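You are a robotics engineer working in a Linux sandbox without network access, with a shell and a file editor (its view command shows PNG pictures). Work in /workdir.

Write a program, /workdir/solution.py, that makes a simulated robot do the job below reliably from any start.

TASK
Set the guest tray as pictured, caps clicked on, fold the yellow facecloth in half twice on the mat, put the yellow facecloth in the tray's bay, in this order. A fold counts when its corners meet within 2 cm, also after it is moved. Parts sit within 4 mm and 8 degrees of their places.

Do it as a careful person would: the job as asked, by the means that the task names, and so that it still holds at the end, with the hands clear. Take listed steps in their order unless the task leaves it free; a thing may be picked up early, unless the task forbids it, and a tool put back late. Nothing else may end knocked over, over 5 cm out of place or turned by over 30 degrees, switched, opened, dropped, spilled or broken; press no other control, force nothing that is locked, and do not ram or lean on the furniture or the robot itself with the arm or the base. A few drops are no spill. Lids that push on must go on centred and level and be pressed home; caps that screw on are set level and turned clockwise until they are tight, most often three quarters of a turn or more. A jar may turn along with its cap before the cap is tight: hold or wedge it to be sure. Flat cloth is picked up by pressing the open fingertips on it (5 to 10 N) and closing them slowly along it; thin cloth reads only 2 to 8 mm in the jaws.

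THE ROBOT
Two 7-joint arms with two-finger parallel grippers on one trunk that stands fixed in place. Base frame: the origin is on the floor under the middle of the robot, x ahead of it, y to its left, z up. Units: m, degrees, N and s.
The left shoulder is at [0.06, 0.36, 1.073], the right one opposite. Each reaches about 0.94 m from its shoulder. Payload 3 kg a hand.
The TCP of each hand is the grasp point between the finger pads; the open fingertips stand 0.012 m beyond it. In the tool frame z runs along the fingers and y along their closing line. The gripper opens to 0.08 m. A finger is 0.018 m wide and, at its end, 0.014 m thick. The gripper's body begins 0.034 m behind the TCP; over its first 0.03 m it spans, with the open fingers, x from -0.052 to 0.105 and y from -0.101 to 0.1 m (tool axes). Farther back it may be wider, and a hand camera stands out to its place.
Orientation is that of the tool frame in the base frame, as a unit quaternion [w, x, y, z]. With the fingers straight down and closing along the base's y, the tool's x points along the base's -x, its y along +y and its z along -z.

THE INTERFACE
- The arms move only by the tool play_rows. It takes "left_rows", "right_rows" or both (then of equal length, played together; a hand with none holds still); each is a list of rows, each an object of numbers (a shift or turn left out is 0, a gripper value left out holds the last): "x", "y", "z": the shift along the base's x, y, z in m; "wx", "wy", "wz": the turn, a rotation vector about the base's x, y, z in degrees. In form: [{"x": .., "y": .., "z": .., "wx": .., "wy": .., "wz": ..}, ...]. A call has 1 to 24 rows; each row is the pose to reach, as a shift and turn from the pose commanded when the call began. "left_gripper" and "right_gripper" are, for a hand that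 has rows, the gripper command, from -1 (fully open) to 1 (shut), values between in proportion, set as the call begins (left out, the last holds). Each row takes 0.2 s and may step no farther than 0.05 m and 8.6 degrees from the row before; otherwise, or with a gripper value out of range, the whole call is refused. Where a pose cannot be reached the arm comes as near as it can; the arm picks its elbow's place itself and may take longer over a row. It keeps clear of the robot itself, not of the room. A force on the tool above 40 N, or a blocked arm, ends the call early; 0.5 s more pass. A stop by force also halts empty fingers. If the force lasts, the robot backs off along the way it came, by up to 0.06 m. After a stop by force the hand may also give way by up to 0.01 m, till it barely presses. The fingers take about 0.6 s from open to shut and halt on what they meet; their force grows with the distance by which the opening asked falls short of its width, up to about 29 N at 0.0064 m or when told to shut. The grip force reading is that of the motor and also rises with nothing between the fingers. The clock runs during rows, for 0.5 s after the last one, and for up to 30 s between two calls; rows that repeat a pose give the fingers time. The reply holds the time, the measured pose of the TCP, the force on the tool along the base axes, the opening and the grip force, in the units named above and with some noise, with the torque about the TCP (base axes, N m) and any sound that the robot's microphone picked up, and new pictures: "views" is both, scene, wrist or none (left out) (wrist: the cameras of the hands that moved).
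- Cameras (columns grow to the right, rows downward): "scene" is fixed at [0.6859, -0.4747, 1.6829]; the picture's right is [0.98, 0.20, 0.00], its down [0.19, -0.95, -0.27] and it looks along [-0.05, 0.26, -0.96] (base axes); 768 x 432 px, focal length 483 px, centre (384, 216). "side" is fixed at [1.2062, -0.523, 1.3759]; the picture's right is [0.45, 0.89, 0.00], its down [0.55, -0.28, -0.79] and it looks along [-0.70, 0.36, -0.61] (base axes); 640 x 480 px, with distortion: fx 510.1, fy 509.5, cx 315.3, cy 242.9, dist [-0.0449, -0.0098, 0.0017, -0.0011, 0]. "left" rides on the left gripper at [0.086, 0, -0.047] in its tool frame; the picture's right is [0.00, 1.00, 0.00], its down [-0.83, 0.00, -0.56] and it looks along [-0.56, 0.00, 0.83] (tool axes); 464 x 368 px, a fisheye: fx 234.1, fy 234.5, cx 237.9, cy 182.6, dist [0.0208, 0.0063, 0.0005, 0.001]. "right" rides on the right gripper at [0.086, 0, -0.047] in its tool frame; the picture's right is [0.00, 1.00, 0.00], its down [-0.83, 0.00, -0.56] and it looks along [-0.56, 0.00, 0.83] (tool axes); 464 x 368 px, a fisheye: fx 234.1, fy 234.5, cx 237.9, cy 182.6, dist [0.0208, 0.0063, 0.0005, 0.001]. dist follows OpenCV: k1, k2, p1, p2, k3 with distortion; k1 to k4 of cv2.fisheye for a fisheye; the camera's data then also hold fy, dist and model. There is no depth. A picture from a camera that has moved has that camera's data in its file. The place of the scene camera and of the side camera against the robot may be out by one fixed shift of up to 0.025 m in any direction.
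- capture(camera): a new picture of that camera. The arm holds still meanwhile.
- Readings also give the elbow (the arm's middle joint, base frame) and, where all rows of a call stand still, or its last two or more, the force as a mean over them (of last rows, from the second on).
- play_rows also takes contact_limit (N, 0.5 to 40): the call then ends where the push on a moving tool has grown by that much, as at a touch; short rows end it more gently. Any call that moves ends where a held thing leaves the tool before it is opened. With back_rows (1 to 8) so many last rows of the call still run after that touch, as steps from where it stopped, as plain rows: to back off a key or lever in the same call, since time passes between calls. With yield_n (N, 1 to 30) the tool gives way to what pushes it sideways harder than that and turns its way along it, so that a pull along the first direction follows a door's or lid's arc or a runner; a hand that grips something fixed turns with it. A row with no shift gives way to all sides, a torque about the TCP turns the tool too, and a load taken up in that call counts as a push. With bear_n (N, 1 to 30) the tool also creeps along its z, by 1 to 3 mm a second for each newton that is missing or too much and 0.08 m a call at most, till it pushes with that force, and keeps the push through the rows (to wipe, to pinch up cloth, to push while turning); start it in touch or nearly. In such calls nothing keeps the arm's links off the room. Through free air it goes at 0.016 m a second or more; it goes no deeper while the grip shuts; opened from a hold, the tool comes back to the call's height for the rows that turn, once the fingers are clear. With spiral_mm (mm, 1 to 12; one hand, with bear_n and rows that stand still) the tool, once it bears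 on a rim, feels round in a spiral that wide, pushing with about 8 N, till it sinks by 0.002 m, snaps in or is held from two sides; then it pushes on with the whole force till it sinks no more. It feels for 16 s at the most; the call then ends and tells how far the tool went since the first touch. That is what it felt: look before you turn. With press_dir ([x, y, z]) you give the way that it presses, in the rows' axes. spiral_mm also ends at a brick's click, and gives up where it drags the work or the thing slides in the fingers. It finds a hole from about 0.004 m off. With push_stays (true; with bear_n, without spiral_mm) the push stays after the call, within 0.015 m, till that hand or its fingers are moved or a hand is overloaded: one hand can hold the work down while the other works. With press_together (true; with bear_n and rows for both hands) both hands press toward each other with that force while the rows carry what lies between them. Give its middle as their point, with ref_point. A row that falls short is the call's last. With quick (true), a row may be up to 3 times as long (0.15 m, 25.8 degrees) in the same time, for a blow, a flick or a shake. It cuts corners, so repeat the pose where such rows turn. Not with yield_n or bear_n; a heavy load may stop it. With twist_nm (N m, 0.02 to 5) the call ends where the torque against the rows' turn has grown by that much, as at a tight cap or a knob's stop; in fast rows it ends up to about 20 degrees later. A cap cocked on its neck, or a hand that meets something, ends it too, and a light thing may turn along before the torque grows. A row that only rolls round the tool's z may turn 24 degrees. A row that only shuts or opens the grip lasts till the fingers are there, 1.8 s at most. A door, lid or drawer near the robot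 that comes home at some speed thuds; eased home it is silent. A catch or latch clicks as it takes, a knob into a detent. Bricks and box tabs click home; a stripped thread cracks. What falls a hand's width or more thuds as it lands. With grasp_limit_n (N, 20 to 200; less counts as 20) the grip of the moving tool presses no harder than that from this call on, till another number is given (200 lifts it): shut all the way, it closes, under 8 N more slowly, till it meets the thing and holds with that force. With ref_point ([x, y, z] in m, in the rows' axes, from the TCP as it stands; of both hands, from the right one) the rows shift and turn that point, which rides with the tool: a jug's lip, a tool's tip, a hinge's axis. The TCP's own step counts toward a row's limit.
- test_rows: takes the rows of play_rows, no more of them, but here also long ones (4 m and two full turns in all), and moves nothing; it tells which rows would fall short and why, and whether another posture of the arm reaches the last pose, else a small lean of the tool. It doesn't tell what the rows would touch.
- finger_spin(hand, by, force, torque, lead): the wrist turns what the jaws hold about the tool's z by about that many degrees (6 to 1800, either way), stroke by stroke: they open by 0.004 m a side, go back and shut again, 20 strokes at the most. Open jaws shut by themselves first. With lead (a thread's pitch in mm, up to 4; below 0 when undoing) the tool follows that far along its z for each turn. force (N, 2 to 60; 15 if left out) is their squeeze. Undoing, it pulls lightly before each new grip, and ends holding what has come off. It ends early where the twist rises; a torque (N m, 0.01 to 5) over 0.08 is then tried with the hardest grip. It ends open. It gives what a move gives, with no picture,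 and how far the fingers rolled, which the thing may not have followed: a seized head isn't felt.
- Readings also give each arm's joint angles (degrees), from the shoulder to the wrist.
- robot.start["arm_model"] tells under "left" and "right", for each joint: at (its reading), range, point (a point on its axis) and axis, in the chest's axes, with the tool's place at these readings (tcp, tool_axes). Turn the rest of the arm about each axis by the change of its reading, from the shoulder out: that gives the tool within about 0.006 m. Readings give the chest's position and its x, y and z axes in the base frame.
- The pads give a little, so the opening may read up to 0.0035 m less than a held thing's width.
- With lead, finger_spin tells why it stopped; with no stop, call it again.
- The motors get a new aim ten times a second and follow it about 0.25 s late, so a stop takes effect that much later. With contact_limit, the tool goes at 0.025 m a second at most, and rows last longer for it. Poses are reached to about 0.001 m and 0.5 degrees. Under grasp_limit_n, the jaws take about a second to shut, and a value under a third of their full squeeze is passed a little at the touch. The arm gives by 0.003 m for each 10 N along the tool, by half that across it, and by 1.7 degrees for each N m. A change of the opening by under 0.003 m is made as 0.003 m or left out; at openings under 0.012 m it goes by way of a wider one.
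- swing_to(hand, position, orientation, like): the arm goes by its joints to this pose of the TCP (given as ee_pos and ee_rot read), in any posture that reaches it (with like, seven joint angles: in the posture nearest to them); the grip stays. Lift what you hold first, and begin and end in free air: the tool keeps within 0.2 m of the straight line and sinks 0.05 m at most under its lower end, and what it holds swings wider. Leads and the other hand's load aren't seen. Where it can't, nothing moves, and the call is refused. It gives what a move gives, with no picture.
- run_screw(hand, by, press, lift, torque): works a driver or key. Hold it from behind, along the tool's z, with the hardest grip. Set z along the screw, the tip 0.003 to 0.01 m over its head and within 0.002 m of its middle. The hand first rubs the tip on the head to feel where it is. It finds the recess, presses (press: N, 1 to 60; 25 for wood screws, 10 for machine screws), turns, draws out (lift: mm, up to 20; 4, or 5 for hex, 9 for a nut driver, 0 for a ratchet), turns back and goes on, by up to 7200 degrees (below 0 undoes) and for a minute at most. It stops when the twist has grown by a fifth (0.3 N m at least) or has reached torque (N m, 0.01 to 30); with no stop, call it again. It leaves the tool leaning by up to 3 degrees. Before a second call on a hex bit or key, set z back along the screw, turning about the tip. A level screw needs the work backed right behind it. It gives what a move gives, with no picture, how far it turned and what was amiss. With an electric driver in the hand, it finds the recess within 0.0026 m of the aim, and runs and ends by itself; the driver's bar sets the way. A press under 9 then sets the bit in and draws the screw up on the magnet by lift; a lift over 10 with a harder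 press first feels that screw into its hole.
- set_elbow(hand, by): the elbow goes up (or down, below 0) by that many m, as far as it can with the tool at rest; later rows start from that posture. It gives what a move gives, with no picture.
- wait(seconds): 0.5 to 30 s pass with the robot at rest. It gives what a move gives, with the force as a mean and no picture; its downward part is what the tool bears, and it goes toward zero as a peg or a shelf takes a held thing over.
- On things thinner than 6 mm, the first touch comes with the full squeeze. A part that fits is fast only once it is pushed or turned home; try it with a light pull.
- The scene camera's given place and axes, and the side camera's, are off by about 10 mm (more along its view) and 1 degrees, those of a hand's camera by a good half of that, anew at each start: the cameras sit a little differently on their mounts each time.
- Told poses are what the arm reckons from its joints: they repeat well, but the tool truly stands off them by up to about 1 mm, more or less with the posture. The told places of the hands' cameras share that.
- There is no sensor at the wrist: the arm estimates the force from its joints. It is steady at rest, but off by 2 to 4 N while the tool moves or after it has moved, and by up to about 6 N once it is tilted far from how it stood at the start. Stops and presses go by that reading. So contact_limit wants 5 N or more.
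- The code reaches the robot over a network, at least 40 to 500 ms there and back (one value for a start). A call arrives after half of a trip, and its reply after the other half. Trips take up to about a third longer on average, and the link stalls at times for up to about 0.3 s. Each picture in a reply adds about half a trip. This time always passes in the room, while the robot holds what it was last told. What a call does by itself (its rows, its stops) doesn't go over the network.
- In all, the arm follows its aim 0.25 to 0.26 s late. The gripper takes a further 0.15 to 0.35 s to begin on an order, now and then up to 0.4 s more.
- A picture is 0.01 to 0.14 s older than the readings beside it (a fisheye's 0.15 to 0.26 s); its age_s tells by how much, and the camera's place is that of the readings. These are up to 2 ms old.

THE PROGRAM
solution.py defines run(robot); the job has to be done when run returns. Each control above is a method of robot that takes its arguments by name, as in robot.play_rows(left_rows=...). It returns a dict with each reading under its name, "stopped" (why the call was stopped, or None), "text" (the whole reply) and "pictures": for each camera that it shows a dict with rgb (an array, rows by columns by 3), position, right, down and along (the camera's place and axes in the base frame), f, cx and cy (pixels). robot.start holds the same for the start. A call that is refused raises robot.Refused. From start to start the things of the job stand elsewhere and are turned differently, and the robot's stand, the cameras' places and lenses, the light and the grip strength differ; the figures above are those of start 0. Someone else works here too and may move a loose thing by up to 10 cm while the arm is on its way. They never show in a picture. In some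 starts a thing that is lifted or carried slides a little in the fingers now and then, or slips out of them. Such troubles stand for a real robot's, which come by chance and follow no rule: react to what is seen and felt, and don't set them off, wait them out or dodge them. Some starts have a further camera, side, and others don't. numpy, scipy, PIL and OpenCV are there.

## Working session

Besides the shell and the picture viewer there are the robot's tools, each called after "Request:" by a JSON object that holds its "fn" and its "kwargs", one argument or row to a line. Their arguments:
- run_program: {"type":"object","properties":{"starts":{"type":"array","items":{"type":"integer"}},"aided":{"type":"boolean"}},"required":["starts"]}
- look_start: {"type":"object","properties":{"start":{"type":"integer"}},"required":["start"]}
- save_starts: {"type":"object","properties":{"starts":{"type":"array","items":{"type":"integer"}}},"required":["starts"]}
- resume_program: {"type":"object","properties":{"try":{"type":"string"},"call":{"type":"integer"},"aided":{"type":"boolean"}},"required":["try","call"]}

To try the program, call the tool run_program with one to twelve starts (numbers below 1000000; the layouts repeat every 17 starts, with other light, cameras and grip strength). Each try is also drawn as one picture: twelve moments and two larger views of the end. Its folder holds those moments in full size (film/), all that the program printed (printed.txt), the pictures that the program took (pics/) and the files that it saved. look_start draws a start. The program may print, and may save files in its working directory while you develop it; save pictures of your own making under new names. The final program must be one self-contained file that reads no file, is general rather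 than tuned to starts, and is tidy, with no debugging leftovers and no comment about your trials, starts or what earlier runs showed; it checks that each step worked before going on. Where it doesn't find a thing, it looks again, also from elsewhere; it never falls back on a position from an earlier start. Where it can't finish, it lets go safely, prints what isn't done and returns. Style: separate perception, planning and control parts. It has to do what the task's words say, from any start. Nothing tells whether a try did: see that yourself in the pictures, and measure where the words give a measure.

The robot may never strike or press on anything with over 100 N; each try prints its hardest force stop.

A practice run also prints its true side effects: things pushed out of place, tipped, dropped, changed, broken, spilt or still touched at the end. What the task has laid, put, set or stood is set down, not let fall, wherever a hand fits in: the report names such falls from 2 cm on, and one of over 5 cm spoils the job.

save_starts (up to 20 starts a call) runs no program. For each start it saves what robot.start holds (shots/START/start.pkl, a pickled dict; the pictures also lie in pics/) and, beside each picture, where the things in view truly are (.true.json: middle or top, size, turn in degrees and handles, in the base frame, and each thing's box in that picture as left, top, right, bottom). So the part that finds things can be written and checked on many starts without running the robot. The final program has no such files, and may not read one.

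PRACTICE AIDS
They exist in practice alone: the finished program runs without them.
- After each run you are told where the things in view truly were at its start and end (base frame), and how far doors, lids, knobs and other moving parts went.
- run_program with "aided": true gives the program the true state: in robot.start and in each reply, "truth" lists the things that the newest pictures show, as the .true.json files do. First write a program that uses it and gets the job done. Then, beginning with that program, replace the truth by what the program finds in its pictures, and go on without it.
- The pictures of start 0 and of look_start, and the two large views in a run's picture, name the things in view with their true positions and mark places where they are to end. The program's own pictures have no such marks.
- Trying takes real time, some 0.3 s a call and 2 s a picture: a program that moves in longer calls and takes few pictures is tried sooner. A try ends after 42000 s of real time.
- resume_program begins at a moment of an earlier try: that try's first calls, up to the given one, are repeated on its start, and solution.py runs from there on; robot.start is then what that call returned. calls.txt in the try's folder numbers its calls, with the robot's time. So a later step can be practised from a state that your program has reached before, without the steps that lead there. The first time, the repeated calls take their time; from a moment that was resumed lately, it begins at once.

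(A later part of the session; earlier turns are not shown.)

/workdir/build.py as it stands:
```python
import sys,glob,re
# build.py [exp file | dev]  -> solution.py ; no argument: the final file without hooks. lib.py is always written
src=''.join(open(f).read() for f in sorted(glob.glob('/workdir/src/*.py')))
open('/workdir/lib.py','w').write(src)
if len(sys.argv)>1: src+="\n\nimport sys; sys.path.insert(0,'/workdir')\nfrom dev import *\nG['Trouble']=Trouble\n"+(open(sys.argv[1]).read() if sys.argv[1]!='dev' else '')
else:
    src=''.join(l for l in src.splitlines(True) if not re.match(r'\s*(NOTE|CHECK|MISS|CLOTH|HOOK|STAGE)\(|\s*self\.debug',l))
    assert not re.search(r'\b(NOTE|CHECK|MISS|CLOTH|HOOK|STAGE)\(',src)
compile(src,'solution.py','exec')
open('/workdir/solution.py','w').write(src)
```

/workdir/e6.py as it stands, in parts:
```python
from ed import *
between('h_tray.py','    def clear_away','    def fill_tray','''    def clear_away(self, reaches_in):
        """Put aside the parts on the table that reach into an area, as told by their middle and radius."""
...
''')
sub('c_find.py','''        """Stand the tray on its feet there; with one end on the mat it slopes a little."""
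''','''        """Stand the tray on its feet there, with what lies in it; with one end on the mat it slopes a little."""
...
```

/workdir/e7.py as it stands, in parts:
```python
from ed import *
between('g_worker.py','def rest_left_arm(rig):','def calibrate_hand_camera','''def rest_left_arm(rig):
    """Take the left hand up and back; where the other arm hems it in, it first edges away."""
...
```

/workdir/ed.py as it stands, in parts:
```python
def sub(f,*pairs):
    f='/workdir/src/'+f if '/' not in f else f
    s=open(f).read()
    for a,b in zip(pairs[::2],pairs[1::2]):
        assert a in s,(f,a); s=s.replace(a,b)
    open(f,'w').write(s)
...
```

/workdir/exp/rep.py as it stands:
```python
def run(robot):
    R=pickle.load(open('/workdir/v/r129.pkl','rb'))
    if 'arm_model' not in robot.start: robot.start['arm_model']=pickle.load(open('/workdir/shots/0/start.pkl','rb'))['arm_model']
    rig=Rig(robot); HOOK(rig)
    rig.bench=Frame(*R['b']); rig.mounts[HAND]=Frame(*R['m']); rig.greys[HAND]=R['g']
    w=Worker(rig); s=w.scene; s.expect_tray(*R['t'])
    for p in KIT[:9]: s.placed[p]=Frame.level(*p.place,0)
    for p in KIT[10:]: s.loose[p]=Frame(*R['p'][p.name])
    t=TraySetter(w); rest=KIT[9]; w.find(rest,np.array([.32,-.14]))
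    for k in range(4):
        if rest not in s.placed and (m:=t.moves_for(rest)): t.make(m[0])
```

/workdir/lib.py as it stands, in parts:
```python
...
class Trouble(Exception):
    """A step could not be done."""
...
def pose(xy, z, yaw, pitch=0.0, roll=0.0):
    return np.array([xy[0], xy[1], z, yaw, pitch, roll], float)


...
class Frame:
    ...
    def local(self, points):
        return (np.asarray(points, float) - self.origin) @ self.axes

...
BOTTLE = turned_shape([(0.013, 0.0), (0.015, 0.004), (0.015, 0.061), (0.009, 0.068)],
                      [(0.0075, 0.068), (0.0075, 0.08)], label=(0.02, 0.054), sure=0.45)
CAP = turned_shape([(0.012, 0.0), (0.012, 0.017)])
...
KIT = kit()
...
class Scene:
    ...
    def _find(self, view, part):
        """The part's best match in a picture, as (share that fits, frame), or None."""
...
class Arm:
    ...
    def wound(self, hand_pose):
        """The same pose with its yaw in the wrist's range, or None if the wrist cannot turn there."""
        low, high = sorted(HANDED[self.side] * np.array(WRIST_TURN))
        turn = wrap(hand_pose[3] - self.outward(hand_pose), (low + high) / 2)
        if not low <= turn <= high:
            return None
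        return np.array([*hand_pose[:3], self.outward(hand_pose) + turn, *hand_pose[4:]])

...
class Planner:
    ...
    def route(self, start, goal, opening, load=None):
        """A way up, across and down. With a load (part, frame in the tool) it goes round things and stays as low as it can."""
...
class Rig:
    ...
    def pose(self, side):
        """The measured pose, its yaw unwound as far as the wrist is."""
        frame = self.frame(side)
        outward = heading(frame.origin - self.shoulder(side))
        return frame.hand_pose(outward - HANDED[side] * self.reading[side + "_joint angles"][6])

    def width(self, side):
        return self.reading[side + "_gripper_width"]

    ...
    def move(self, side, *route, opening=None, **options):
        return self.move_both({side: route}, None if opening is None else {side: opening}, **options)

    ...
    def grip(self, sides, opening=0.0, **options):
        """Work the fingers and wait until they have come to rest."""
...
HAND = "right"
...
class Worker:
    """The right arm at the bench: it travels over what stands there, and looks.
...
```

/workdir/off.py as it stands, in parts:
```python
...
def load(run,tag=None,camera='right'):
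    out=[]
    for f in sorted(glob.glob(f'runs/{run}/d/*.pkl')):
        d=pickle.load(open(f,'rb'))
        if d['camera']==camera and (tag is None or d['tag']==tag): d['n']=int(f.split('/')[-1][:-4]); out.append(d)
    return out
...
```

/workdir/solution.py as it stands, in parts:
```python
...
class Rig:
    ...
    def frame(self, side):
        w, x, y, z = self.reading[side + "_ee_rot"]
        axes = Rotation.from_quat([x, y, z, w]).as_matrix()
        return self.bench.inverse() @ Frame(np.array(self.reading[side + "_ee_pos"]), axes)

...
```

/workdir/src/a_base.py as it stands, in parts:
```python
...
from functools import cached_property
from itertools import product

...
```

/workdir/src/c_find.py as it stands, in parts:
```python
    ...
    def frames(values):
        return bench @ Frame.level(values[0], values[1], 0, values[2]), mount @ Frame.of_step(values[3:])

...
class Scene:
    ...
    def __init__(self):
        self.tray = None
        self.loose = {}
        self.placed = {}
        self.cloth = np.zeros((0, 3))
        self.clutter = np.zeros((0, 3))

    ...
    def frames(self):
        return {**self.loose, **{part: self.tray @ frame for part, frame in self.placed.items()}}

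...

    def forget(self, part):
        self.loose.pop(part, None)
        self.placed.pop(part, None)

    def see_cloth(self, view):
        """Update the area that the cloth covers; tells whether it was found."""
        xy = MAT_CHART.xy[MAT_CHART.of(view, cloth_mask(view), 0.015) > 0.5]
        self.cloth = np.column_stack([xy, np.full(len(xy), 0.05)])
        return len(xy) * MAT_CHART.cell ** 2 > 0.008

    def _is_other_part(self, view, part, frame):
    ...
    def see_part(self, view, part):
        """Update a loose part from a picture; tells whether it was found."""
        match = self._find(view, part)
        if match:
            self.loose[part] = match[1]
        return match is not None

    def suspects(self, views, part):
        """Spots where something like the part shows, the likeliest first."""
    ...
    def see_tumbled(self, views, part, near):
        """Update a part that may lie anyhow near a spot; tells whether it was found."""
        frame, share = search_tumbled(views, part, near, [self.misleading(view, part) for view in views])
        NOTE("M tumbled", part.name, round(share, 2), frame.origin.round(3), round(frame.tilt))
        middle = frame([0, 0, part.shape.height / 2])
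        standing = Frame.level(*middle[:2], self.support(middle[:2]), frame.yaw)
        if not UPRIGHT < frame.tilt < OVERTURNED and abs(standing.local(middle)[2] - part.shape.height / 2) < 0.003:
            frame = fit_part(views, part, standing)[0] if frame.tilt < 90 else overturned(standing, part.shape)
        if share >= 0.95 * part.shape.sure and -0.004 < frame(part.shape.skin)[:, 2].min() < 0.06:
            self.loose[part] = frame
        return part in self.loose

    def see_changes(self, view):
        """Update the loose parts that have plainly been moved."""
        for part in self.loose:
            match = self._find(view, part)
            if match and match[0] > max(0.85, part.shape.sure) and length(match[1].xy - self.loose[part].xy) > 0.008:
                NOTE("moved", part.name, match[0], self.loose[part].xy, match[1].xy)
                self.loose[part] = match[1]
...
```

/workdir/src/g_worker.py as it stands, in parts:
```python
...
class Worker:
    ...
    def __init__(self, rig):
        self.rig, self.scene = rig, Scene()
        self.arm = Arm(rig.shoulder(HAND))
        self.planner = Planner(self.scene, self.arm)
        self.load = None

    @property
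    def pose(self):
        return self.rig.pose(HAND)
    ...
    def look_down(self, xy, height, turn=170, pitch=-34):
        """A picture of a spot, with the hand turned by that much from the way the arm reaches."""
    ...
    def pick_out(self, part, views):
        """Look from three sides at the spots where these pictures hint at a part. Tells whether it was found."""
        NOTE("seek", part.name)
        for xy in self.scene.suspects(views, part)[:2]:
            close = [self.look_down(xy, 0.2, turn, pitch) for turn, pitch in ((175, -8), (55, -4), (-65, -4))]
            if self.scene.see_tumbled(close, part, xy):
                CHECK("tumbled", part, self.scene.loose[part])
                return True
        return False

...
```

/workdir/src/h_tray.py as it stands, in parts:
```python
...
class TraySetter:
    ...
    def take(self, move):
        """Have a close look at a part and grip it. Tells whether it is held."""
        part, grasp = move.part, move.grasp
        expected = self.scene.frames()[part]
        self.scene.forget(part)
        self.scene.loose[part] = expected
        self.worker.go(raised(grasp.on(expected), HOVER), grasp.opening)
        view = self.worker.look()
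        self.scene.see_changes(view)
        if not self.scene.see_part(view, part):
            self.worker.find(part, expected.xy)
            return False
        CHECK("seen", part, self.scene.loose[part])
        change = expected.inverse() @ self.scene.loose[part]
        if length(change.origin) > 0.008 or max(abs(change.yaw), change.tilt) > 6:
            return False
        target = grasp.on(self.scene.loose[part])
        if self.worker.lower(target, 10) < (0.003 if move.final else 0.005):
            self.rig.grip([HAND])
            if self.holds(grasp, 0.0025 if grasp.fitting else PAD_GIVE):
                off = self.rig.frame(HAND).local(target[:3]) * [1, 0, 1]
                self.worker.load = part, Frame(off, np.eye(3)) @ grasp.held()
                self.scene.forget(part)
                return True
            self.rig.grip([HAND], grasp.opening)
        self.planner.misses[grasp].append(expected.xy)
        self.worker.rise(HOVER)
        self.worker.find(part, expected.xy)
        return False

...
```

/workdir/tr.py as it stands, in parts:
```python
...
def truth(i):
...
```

```bash
cd /workdir; cat src/d_cloth.py
```

```text
# ======================================================================================
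# Perception: the cloth
# ======================================================================================

CLOTH_SIDE, CLOTH_THICKNESS, FLAP_LENGTH = 0.25, 0.006, 0.1235
LAYER_STEP, STRIPE_TINT, CORNER_WEAR = 0.0095, 0.7, (0.0025, 0.001)
CLOTH_CHART = Chart((-0.3, -0.3), (0.42, 0.26), 0.001)


@dataclass
class Tip:
    """A point that stands out of the cloth's outline; its merit tells how like a true corner it is."""
    xy: np.ndarray
    inward: float
    merit: float
    index: int


@dataclass
class Corner:
    """Where the layers of a fold end, on one side of its open edge; the axes point out of that edge and out of that side.

    The ends are the corners that show in the outline. Those under are reckoned to lie there, the bottom one first.
    """
    axes: np.ndarray
    top: np.ndarray
    ends: np.ndarray
    under: np.ndarray = None

    @property
    def stacked(self):
        return np.vstack([self.under, self.top])

    @property
    def overhang(self):
        return np.max((self.top - self.under) @ self.axes[1])

    @property
    def gap(self):
        """How far the corners lie apart."""
        points = np.vstack([self.stacked, self.ends])
        return np.linalg.norm(points[:, None] - points, axis=2).max()


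class ClothSight:
    """The cloth as seen from straight above."""

    def __init__(self, view, z=0.009):
        self.view, self.z = view, z
        yellow = cv2.dilate(cloth_mask(view).astype(np.uint8), disc(2))
        near = cv2.dilate(yellow, disc(8))
        on_mat = silhouette(view, resample(rectangle(*MAT_HALF - 0.006, MAT_TOP), 0.02))
        redness, yellowness = np.moveaxis(view.chroma - view.grey, 2, 0)
        not_green = ((redness > -0.05) & (view.light + yellowness > np.percentile(view.light, 70) - 0.6)) | (view.light > 5.4)
        body = cv2.morphologyEx(np.where(on_mat, near * not_green, yellow), cv2.MORPH_OPEN, disc(1)) > 0
        self.mask = cv2.erode((CLOTH_CHART.of(view, body, z) > 0.5).astype(np.uint8), disc(3)) > 0
        pale = cv2.morphologyEx((body & (view.likeness("yellow") < 0.45)).astype(np.uint8), cv2.MORPH_OPEN, disc(2))
        self.stripes = CLOTH_CHART.of(view, pale, z) > 0.5
        self.area = self.mask.sum() * CLOTH_CHART.cell ** 2
        contours = cv2.findContours(self.mask.astype(np.uint8), cv2.RETR_EXTERNAL, cv2.CHAIN_APPROX_NONE)[0]
        self.outline = np.zeros((0, 2))
        if contours:
            cells = ndimage.gaussian_filter1d(max(contours, key=len)[::-1, 0].astype(float), 1.5, axis=0, mode="wrap")
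            self.outline = resample(CLOTH_CHART.low + cells * CLOTH_CHART.cell, 0.003)

    def covers(self, xy):
        cells = np.moveaxis((np.asarray(xy) - CLOTH_CHART.low)[..., ::-1] / CLOTH_CHART.cell, -1, 0)
        return ndimage.map_coordinates(self.mask, cells, order=0)

    def _bend(self, span):
        """How sharply the outline turns at each point, taken over that span to either side."""
        step = round(span / length(self.outline[1] - self.outline[0]))
        before, after = self.outline - np.roll(self.outline, step, 0), np.roll(self.outline, -step, 0) - self.outline
        turn = np.arctan2(after[:, 1], after[:, 0]) - np.arctan2(before[:, 1], before[:, 0])
        return wrap(np.degrees(turn)), after - before

    @cached_property
    def tips(self):
        (sharp, _), (broad, inward) = self._bend(0.009), self._bend(0.03)
        strength = sharp + broad
        stripes = CLOTH_CHART.xy[self.stripes]
        tips = []
        for k in np.flatnonzero((strength == ndimage.maximum_filter1d(strength, 15, mode="wrap")) & (broad > 25)):
            reach = np.linalg.norm(stripes - self.outline[k], axis=1)
            striped = min(np.sum((reach > 0.02) & (reach < 0.055)) / 400, 1) - min(np.sum(reach < 0.015) / 60, 1)
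            merit = min(sharp[k], 85) / 85 + min(broad[k], 90) / 90 + 0.6 * striped - 1.5
            tips.append(Tip(self.outline[k], heading(inward[k]), merit, k))
        return tips

    def promise(self, tip, other):
        """How likely two tips are the ends of one edge of the cloth."""
        steps = abs(wrap(tip.index - other.index, 0, len(self.outline)))
        run = steps * np.linalg.norm(np.diff(self.outline, axis=0), axis=1).mean()
        too_far = np.clip((length(tip.xy - other.xy) - CLOTH_SIDE - 0.01) / 0.03, 0, 1)
        return tip.merit + other.merit - 1.3 * min(abs(run - CLOTH_SIDE) / 0.04, 1) - 3 * too_far

    def edges(self, way):
        """The corners of the edge that faces away from that heading and of the one that faces it, each left to right."""
        back_to_front = self.corners[np.argsort(self.corners @ direction(way))].reshape(2, 2, 2)
        return np.array([edge[np.argsort(edge @ direction(way - 90))] for edge in back_to_front])

    def is_whole(self):
        """Whether all of the outline lies within the picture."""
        return len(self.outline) and self.view.shows(np.column_stack([self.outline, np.full(len(self.outline), self.z)]), 8).all()

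    def is_folded(self, stack, way):
        """Whether the outline is the rectangle of that stack, with its open edge toward a heading."""
        box = np.prod(cv2.minAreaRect(self.outline.astype(np.float32))[1])
        width = np.ptp(self.outline @ direction(heading(np.diff(self.edges(way), axis=0).sum((0, 1))) + 90))
        return (0.93 < stack.layers * self.area / CLOTH_SIDE ** 2 < 1.3 and self.area > 0.83 * box
                and -0.007 < width - 2 * CLOTH_SIDE / stack.layers < 0.034)

    def is_flat(self, pucker):
        """Whether all four corners lie out; the sides may be puckered by so much."""
        corners = self.corners
        sides, diagonals = (np.linalg.norm(corners - np.roll(corners, k, 0), axis=1) for k in (1, 2))
        return (self.area > 0.93 * CLOTH_SIDE * (CLOTH_SIDE - pucker) and np.abs(sides - CLOTH_SIDE).max() < 0.013 + pucker
                and diagonals.min() > np.sqrt(2) * CLOTH_SIDE - 0.02)

    @cached_property
    def middle(self):
        """The spot that lies deepest within the outline."""
        depth = cv2.distanceTransform(self.mask.astype(np.uint8), cv2.DIST_L2, 3)
        return CLOTH_CHART.xy[np.unravel_index(np.argmax(depth), depth.shape)]

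    @cached_property
    def corners(self):
        """The corners of the largest quadrilateral in the outline, anticlockwise."""
        hull = cv2.convexHull(self.outline.astype(np.float32))[:, 0]
        box = cv2.boxPoints(cv2.minAreaRect(hull))
        middle = box.mean(0)
        return np.array([hull[np.argmax((hull - middle) @ (corner - middle))] for corner in box], float)

    def corner(self, way, turn, close):
        """The corner on the side at that turn from the open edge, which faces toward a heading. The view is from close by."""
        back, front = self.edges(way + turn)[1][::np.sign(turn)]
        axes = direction(heading(front - back) + np.array([0, turn]))
        rim = self.outline[np.linalg.norm(self.outline - front, axis=1) < 0.05]
        ends = rim[np.argmax(rim @ (direction(np.arange(25, 66, 10)) @ axes).T, axis=0)] + CORNER_WEAR @ axes
        top = (ends @ axes.T).max(0) @ axes
        for inset in (0.014, 0.003):
            for along, across in (axes, axes[::-1]):
                top = top + self._top_edge(close, top - inset * across, along, -across) * along
        return Corner(axes, top, ends)

    def bottom(self, corner):
        """Where the bottom layer ends, as seen from over the fold's back: it has what the top one lacks of its length."""
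        reach, across = np.arange(0.06, 0.2, 0.001), np.arange(0.01, 0.036, 0.001)
        covered = self.covers(corner.top - reach[:, None, None] * corner.axes[0] - across[:, None] * corner.axes[1]).mean(axis=1)
        ahead, aside = np.max((corner.ends - corner.top) @ corner.axes.T, axis=0)
        self.debug = reach[covered > 0.3].max(initial=0.0)
        return corner.top + [[min(1.15 * (FLAP_LENGTH - reach[covered > 0.3].max(initial=0.0)), ahead), aside]] @ corner.axes

    def _top_edge(self, view, spot, outward, inward):
        """How far outward from a spot the top layer ends: at the first step down in brightness, in a band that lies inward of it."""
        along, across = np.arange(-0.05, 0.05, 0.0005), np.arange(0.0, 0.03, 0.0005)
        band = spot + along[:, None, None] * outward + across[:, None] * inward
        last = along[self.covers(band[:, :30]).any(axis=1)].max(initial=along[0])
        pixels = view.project(with_height(band, self.z + CLOTH_THICKNESS))
        red, blue = (view.sample(np.log(view.rgb[..., channel] + 4.0), pixels, 0) for channel in (0, 2))
        pale = ndimage.gaussian_filter(red - blue, 2) - view.grey.sum() < STRIPE_TINT
        plain = ~ndimage.binary_dilation(pale & (along < last - 0.003)[:, None], iterations=4)
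        fall = -ndimage.gaussian_filter1d(red, 1.5, axis=0, order=1)
        slants = np.linspace(-0.45, 0.45, 19)
        by_slant = np.array([self._steps(fall, plain, slant) for slant in slants])
        steps = by_slant.max(0) * (along < last + 0.002)
        peaks = np.flatnonzero((steps > LAYER_STEP) & (steps == ndimage.maximum_filter1d(steps, 11)))
        return min([last, *(along[k] - slants[np.argmax(by_slant[:, k])] * across.mean() for k in peaks[:1])])

    @staticmethod
    def _steps(fall, plain, slant):
        """How sharply the plain cloth in a band darkens at each point of its length, across lines with that slant."""
        rows, columns = np.indices(fall.shape)
        total, share = (ndimage.map_coordinates(1.0 * image, [rows + slant * (columns - columns.mean()), columns], order=1).mean(1)
                        for image in (fall.clip(-0.025, 0.025) * plain, plain))
        profile = total / np.sqrt(share + 0.05)
        return profile - ndimage.median_filter(profile, 21).clip(0)
```

```bash
cd /workdir && rm -rf /tmp/src053 && cp -r src /tmp/src053 && cat > e9.py <<'E'
from ed import *
sub('a_base.py','from itertools import product','from itertools import cycle, product')
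sub('c_find.py','''        self.placed = {}
        self.cloth''','''        self.placed = {}
        self.close_ups = {}
        self.cloth''','''    def forget(self, part):
        self.loose.pop(part, None)
        self.placed.pop(part, None)
''','''    def forget(self, part):
        for known in (self.loose, self.placed, self.close_ups):
            known.pop(part, None)

    def loosen(self, part):
        """Count a part as loose where it stands. Returns its frame."""
        self.loose[part] = self.frames()[part]
        self.placed.pop(part, None)
        return self.loose[part]
''','''[:, 2].min() < 0.06:
            self.loose[part] = frame
        return part in self.loose
''','''[:, 2].min() < 0.06:
            self.loose[part], self.close_ups[part] = frame, views
        return part in self.loose

    def see_anew(self, view, part):
        """Update a tumbled part that a picture belies, from that picture and the ones it was found in; tells whether they agree."""
        views, near = self.close_ups.get(part), self.loose[part].xy
        self.forget(part)
        return bool(views) and self.see_tumbled([*views, view], part, near) and self.see_part(view, part)
''')
sub('h_tray.py','''        expected = self.scene.frames()[part]
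        self.scene.forget(part)
        self.scene.loose[part] = expected
''','''        expected = self.scene.loosen(part)
''','''        if not self.scene.see_part(view, part):
''','''        if not (self.scene.see_part(view, part) or self.scene.see_anew(view, part)):
''')
sub('g_worker.py','''        self.load = None

''','''        self.load = None
        self.look_turns = defaultdict(lambda: cycle((0, -30, 20)))

''','''where these pictures hint at a part. Tells whether it was found."""''','''where these pictures hint at a part, each time from other ones. Tells whether it was found."""''',
'''        for xy in self.scene.suspects(views, part)[:2]:
            close = [self.look_down(xy, 0.2, turn, pitch)''','''        shift = next(self.look_turns[part])
        for xy in self.scene.suspects(views, part)[:2]:
            close = [self.look_down(xy, 0.2, turn + shift, pitch)''')
E
./py e9.py; python build.py exp/rep.py; grep -n "def pick_out" -A12 solution.py
```

```text
2073:    def pick_out(self, part, views):
2074-        """Look from three sides at the spots where these pictures hint at a part, each time from other ones. Tells whether it was found."""
2075-        NOTE("seek", part.name)
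2076-        shift = next(self.look_turns[part])
2077-        for xy in self.scene.suspects(views, part)[:2]:
2078-            close = [self.look_down(xy, 0.2, turn + shift, pitch) for turn, pitch in ((175, -8), (55, -4), (-65, -4))]
2079-            if self.scene.see_tumbled(close, part, xy):
2080-                CHECK("tumbled", part, self.scene.loose[part])
2081-                return True
2082-        return False
2083-
2084-    def look_at_tray(self, turn, height=0.24):
2085-        """A picture from straight above the tray's holders if the tray is found in it, else None."""
```

Request:
{"fn": "resume_program", "kwargs": {
  "try": "053_start129",
  "call": 215,
  "aided": true
}}

```text
start 129: the program ran to its end; ended at 626 s after 42 calls; force stops 0; side effects: none; picture: runs/056_start129/film.png
truly, at the start (base frame, m): soap dish middle [0.785, -0.541, 0.749], turned -28.0 degrees; soap rest middle [0.709, -0.57, 0.746], turned -51.0 degrees; guest soap middle [0.65, -0.53, 0.749], turned 48.0 degrees; cotton pot middle [0.707, -0.469, 0.763], turned -50.0 degrees; pot lid middle [0.607, -0.436, 0.749], turned -140.0 degrees; shampoo bottle middle [0.671, -0.412, 0.78], turned -172.0 degrees; lotion bottle middle [0.589, -0.36, 0.78], turned 161.0 degrees; shower gel bottle middle [0.526, -0.41, 0.78], turned 56.0 degrees; bath oil bottle middle [0.522, -0.312, 0.78], turned -43.0 degrees; bottle cap middle [0.497, -0.358, 0.748], turned -68.0 degrees; bottle cap middle [0.464, -0.403, 0.748], turned -127.0 degrees; bottle cap middle [0.583, -0.492, 0.748], turned -13.0 degrees; bottle cap middle [0.433, -0.373, 0.748], turned 131.0 degrees; yellow facecloth middle [0.483, -0.068, 0.77], its own corners [[0.386, -0.066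, 0.753], [0.464, -0.079, 0.746], [0.551, -0.186, 0.766], [0.406, -0.038, 0.755]], 27% lying open; mat top [0.46, -0.127, 0.743], turned -45.0 degrees; tray's bay top [0.707, -0.261, 0.748], turned -45.0 degrees
truly, at the end (base frame, m): soap dish middle [0.529, -0.147, 0.759], turned -45.0 degrees; soap rest middle [0.528, -0.147, 0.76], turned -45.0 degrees; guest soap middle [0.65, -0.53, 0.749], turned 48.0 degrees; cotton pot middle [0.707, -0.469, 0.763], turned -50.0 degrees; pot lid middle [0.609, -0.435, 0.749], turned -140.0 degrees; shampoo bottle middle [0.578, -0.066, 0.79], turned -170.0 degrees; lotion bottle middle [0.606, -0.095, 0.789], turned -109.0 degrees; shower gel bottle middle [0.634, -0.124, 0.789], turned 145.0 degrees; bath oil bottle middle [0.664, -0.153, 0.789], turned 45.0 degrees; bottle cap middle [0.578, -0.066, 0.827], turned -8.0 degrees; bottle cap middle [0.607, -0.095, 0.826], turned -2.0 degrees; bottle cap middle [0.634, -0.125, 0.826], turned 60.0 degrees; bottle cap middle [0.664, -0.153, 0.826], turned -173.0 degrees; yellow facecloth middle [0.363, -0.168, 0.768], its own corners [[0.341, -0.113, 0.746], [0.334, -0.204, 0.746], [0.378, -0.295, 0.748], [0.327, -0.092, 0.746]], 25% lying open; mat top [0.46, -0.127, 0.743], turned -45.0 degrees; tray's bay top [0.464, -0.024, 0.751], turned -45.0 degrees
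```

```bash
cd /workdir; grep "^>" runs/056_start129/log.txt | cut -c1-160; cat exp/drop.py; for r in runs/053*; do echo $r $(tail -1 $r/calls.txt); done
```

```text
> seek soap rest
> M tumbled soap rest 0.7800 [ 0.316 -0.134  0.016] 44
> CHECK tumbled soap rest err mm [-0.6 -1.7  5. ] yaw -0.0 tilt est 43.6 true 29
> move soap rest False [  0.       0.       0.0155 270.     -15.       0.    ] 0.0780 [ 0.2   -0.138]
> M tumbled soap rest 0.7500 [ 0.316 -0.132  0.01 ] 27
> CHECK seen soap rest err mm [-1.   1.5  0.7] yaw -0.0 tilt est 26.9 true 29
> move soap rest True [ 0.      0.      0.0185 90.      0.      0.    ] 0.0780 [0.0625 0.0362]
> CHECK seen soap rest err mm [-0.9  1.4  0.7] yaw -0.0 tilt est 26.9 true 29
> dropped soap rest
> seek soap rest
> M tumbled soap rest 0.8400 [ 0.247 -0.086  0.   ] 1
> CHECK tumbled soap rest err mm [-0.1  1.  -0. ] yaw 0.0 tilt est 0.0 true 0
> move soap rest True [ 0.      0.      0.0185 90.      0.      0.    ] 0.0780 [0.0625 0.0362]
> CHECK seen soap rest err mm [-1.1  1.2 -0. ] yaw 0.2 tilt est 0.0 true 0
> CHECK held soap rest err mm [-0.4  0.3  0.4] yaw -0.4 tilt est 0.8 true 1
> tray stays 0.4209 [-0.0004  0.0002  0.    ]
> gap 0.0145
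> gap after spiral 0.0101
> inspect soap rest
> tray share 0.7978
> CHECK tray  err mm [-0.8  1.4 -0.6] yaw -0.5 tilt est 0.6 true None
> see_placed soap rest 1.0000 [-0.001  -0.0014] -0.0802
> CHECK placed soap rest err mm [-0.4  1.  -1. ] yaw -0.6 tilt est 0.6 true 0
G['stop']='tray'
import traceback,dev
_go=Worker.go; _find=Worker.find; _set=TraySetter.set_part
def truth_of(part,near):
    R=G['R']; b=G['rig'].bench
    t=min(R.caps,key=lambda x:np.linalg.norm(b.local(x['centre'])[:2]-near)-(x.get('tilt',0)>20)) if part.name.endswith('cap') else R.truth[dev.TN.get(part.name,part.name)]
    return (b.local(t['centre'])*1000).round().astype(int).tolist(),t.get('tilt')
def go(self,goal,opening=None):
    rng=G.setdefault('rng',np.random.default_rng(int(abs(self.rig.bench.origin[0])*1e7))); done=G.setdefault('done',set())
    if self.load and self.load[0] not in done:
        part=self.load[0]; done.add(part)
        if rng.random()<(.25 if part.shape in (BOTTLE,CAP) else .5):
            w=self.arm.wound(goal); route=self.planner.route(self.pose,goal if w is None else w,self.rig.width(HAND),self.load)
            k=rng.integers(1,len(route)-1); self.rig.move(HAND,*route[:k],step=.028)
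            log('> M INJECT',part.name,(self.pose[:3]*1000).round().astype(int).tolist())
            self.rig.move(HAND,*route[k:k+3],step=.028,opening=min(self.rig.width(HAND)+.012,.08)); self.rig.grip([HAND],0.08)
            return 'left the tool'
    return _go(self,goal,opening)
def find(self,part,near=None):
    r=_find(self,part,near); f=self.scene.loose.get(part)
    log('> M find',r and ((f([0,0,part.shape.height/2])*1000).round().astype(int).tolist(),round(f.tilt)),'true',*truth_of(part,f.xy if r else self.pose[:2] if near is None else near),'#%d'%G['R'].n)
    return r
def set_part(self,part):
    try: _set(self,part)
    except Exception: log('> M CRASH',traceback.format_exc()[-900:])
Worker.go=go; Worker.find=find; TraySetter.set_part=set_part
def fill_tray(self):
    for part in KIT:
        if part not in self.scene.placed and (part.base is None or part.base in self.scene.placed): self.set_part(part)
    raise Trouble('dev stop; missing '+', '.join(p.name for p in self.missing()))
TraySetter.fill_tray=fill_tray
runs/053_start126 611 1286.0 s play_rows
runs/053_start127 551 1220.5 s play_rows
runs/053_start128 719 1488.4 s play_rows
runs/053_start129 1377 3352.2 s play_rows
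runs/053_start130 576 1189.8 s play_rows
runs/053_start131 414 907.2 s play_rows
runs/053_start132 421 965.2 s play_rows
runs/053_start133 518 1161.1 s play_rows
runs/053_start134 467 935.7 s play_rows
runs/053_start135 504 1246.8 s play_rows
runs/053_start136 596 1215.0 s play_rows
runs/053_start137 1002 2062.7 s play_rows
```

```bash
cd /workdir && cat > exp/drop2.py <<'E'
G['stop']='tray'
import traceback,dev
_go=Worker.go; _find=Worker.find
def truth_of(part,near):
    R=G['R']; b=G['rig'].bench
    t=min(R.caps,key=lambda x:np.linalg.norm(b.local(x['centre'])[:2]-near)-(x.get('tilt',0)>20)) if part.name.endswith('cap') else R.truth[dev.TN.get(part.name,part.name)]
    return (b.local(t['centre'])*1000).round().astype(int).tolist(),t.get('tilt')
def go(self,goal,opening=None):
    if self.rig.reading['clock']>1500: raise Trouble('dev time; missing '+', '.join(p.name for p in KIT if p not in self.scene.placed))
    rng=G.setdefault('rng',np.random.default_rng(int(abs(self.rig.bench.origin[0])*1e7))); done=G.setdefault('done',set())
    if self.load and self.load[0] not in done:
        part=self.load[0]; done.add(part)
        if rng.random()<(.15 if part.shape in (BOTTLE,CAP) else .4):
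            w=self.arm.wound(goal); route=self.planner.route(self.pose,goal if w is None else w,self.rig.width(HAND),self.load)
            if len(route)>3:
                k=rng.integers(1,len(route)-1); self.rig.move(HAND,*route[:k],step=.028)
                log('> M INJECT',part.name,(self.pose[:3]*1000).round().astype(int).tolist())
                self.rig.move(HAND,*route[k:k+3],step=.028,opening=min(self.rig.width(HAND)+.012,.08)); self.rig.grip([HAND],0.08)
                return 'left the tool'
    return _go(self,goal,opening)
def find(self,part,near=None):
    r=_find(self,part,near); f=self.scene.loose.get(part)
    try: log('> M find',part.name,r and ((f([0,0,part.shape.height/2])*1000).round().astype(int).tolist(),round(f.tilt)),'true',*truth_of(part,f.xy if r else self.pose[:2] if near is None else near),'#%d'%G['R'].n)
    except Exception: log('> M find',part.name,r)
    return r
Worker.go=go; Worker.find=find
E
python build.py exp/drop2.py
```

```text
(no output)
```

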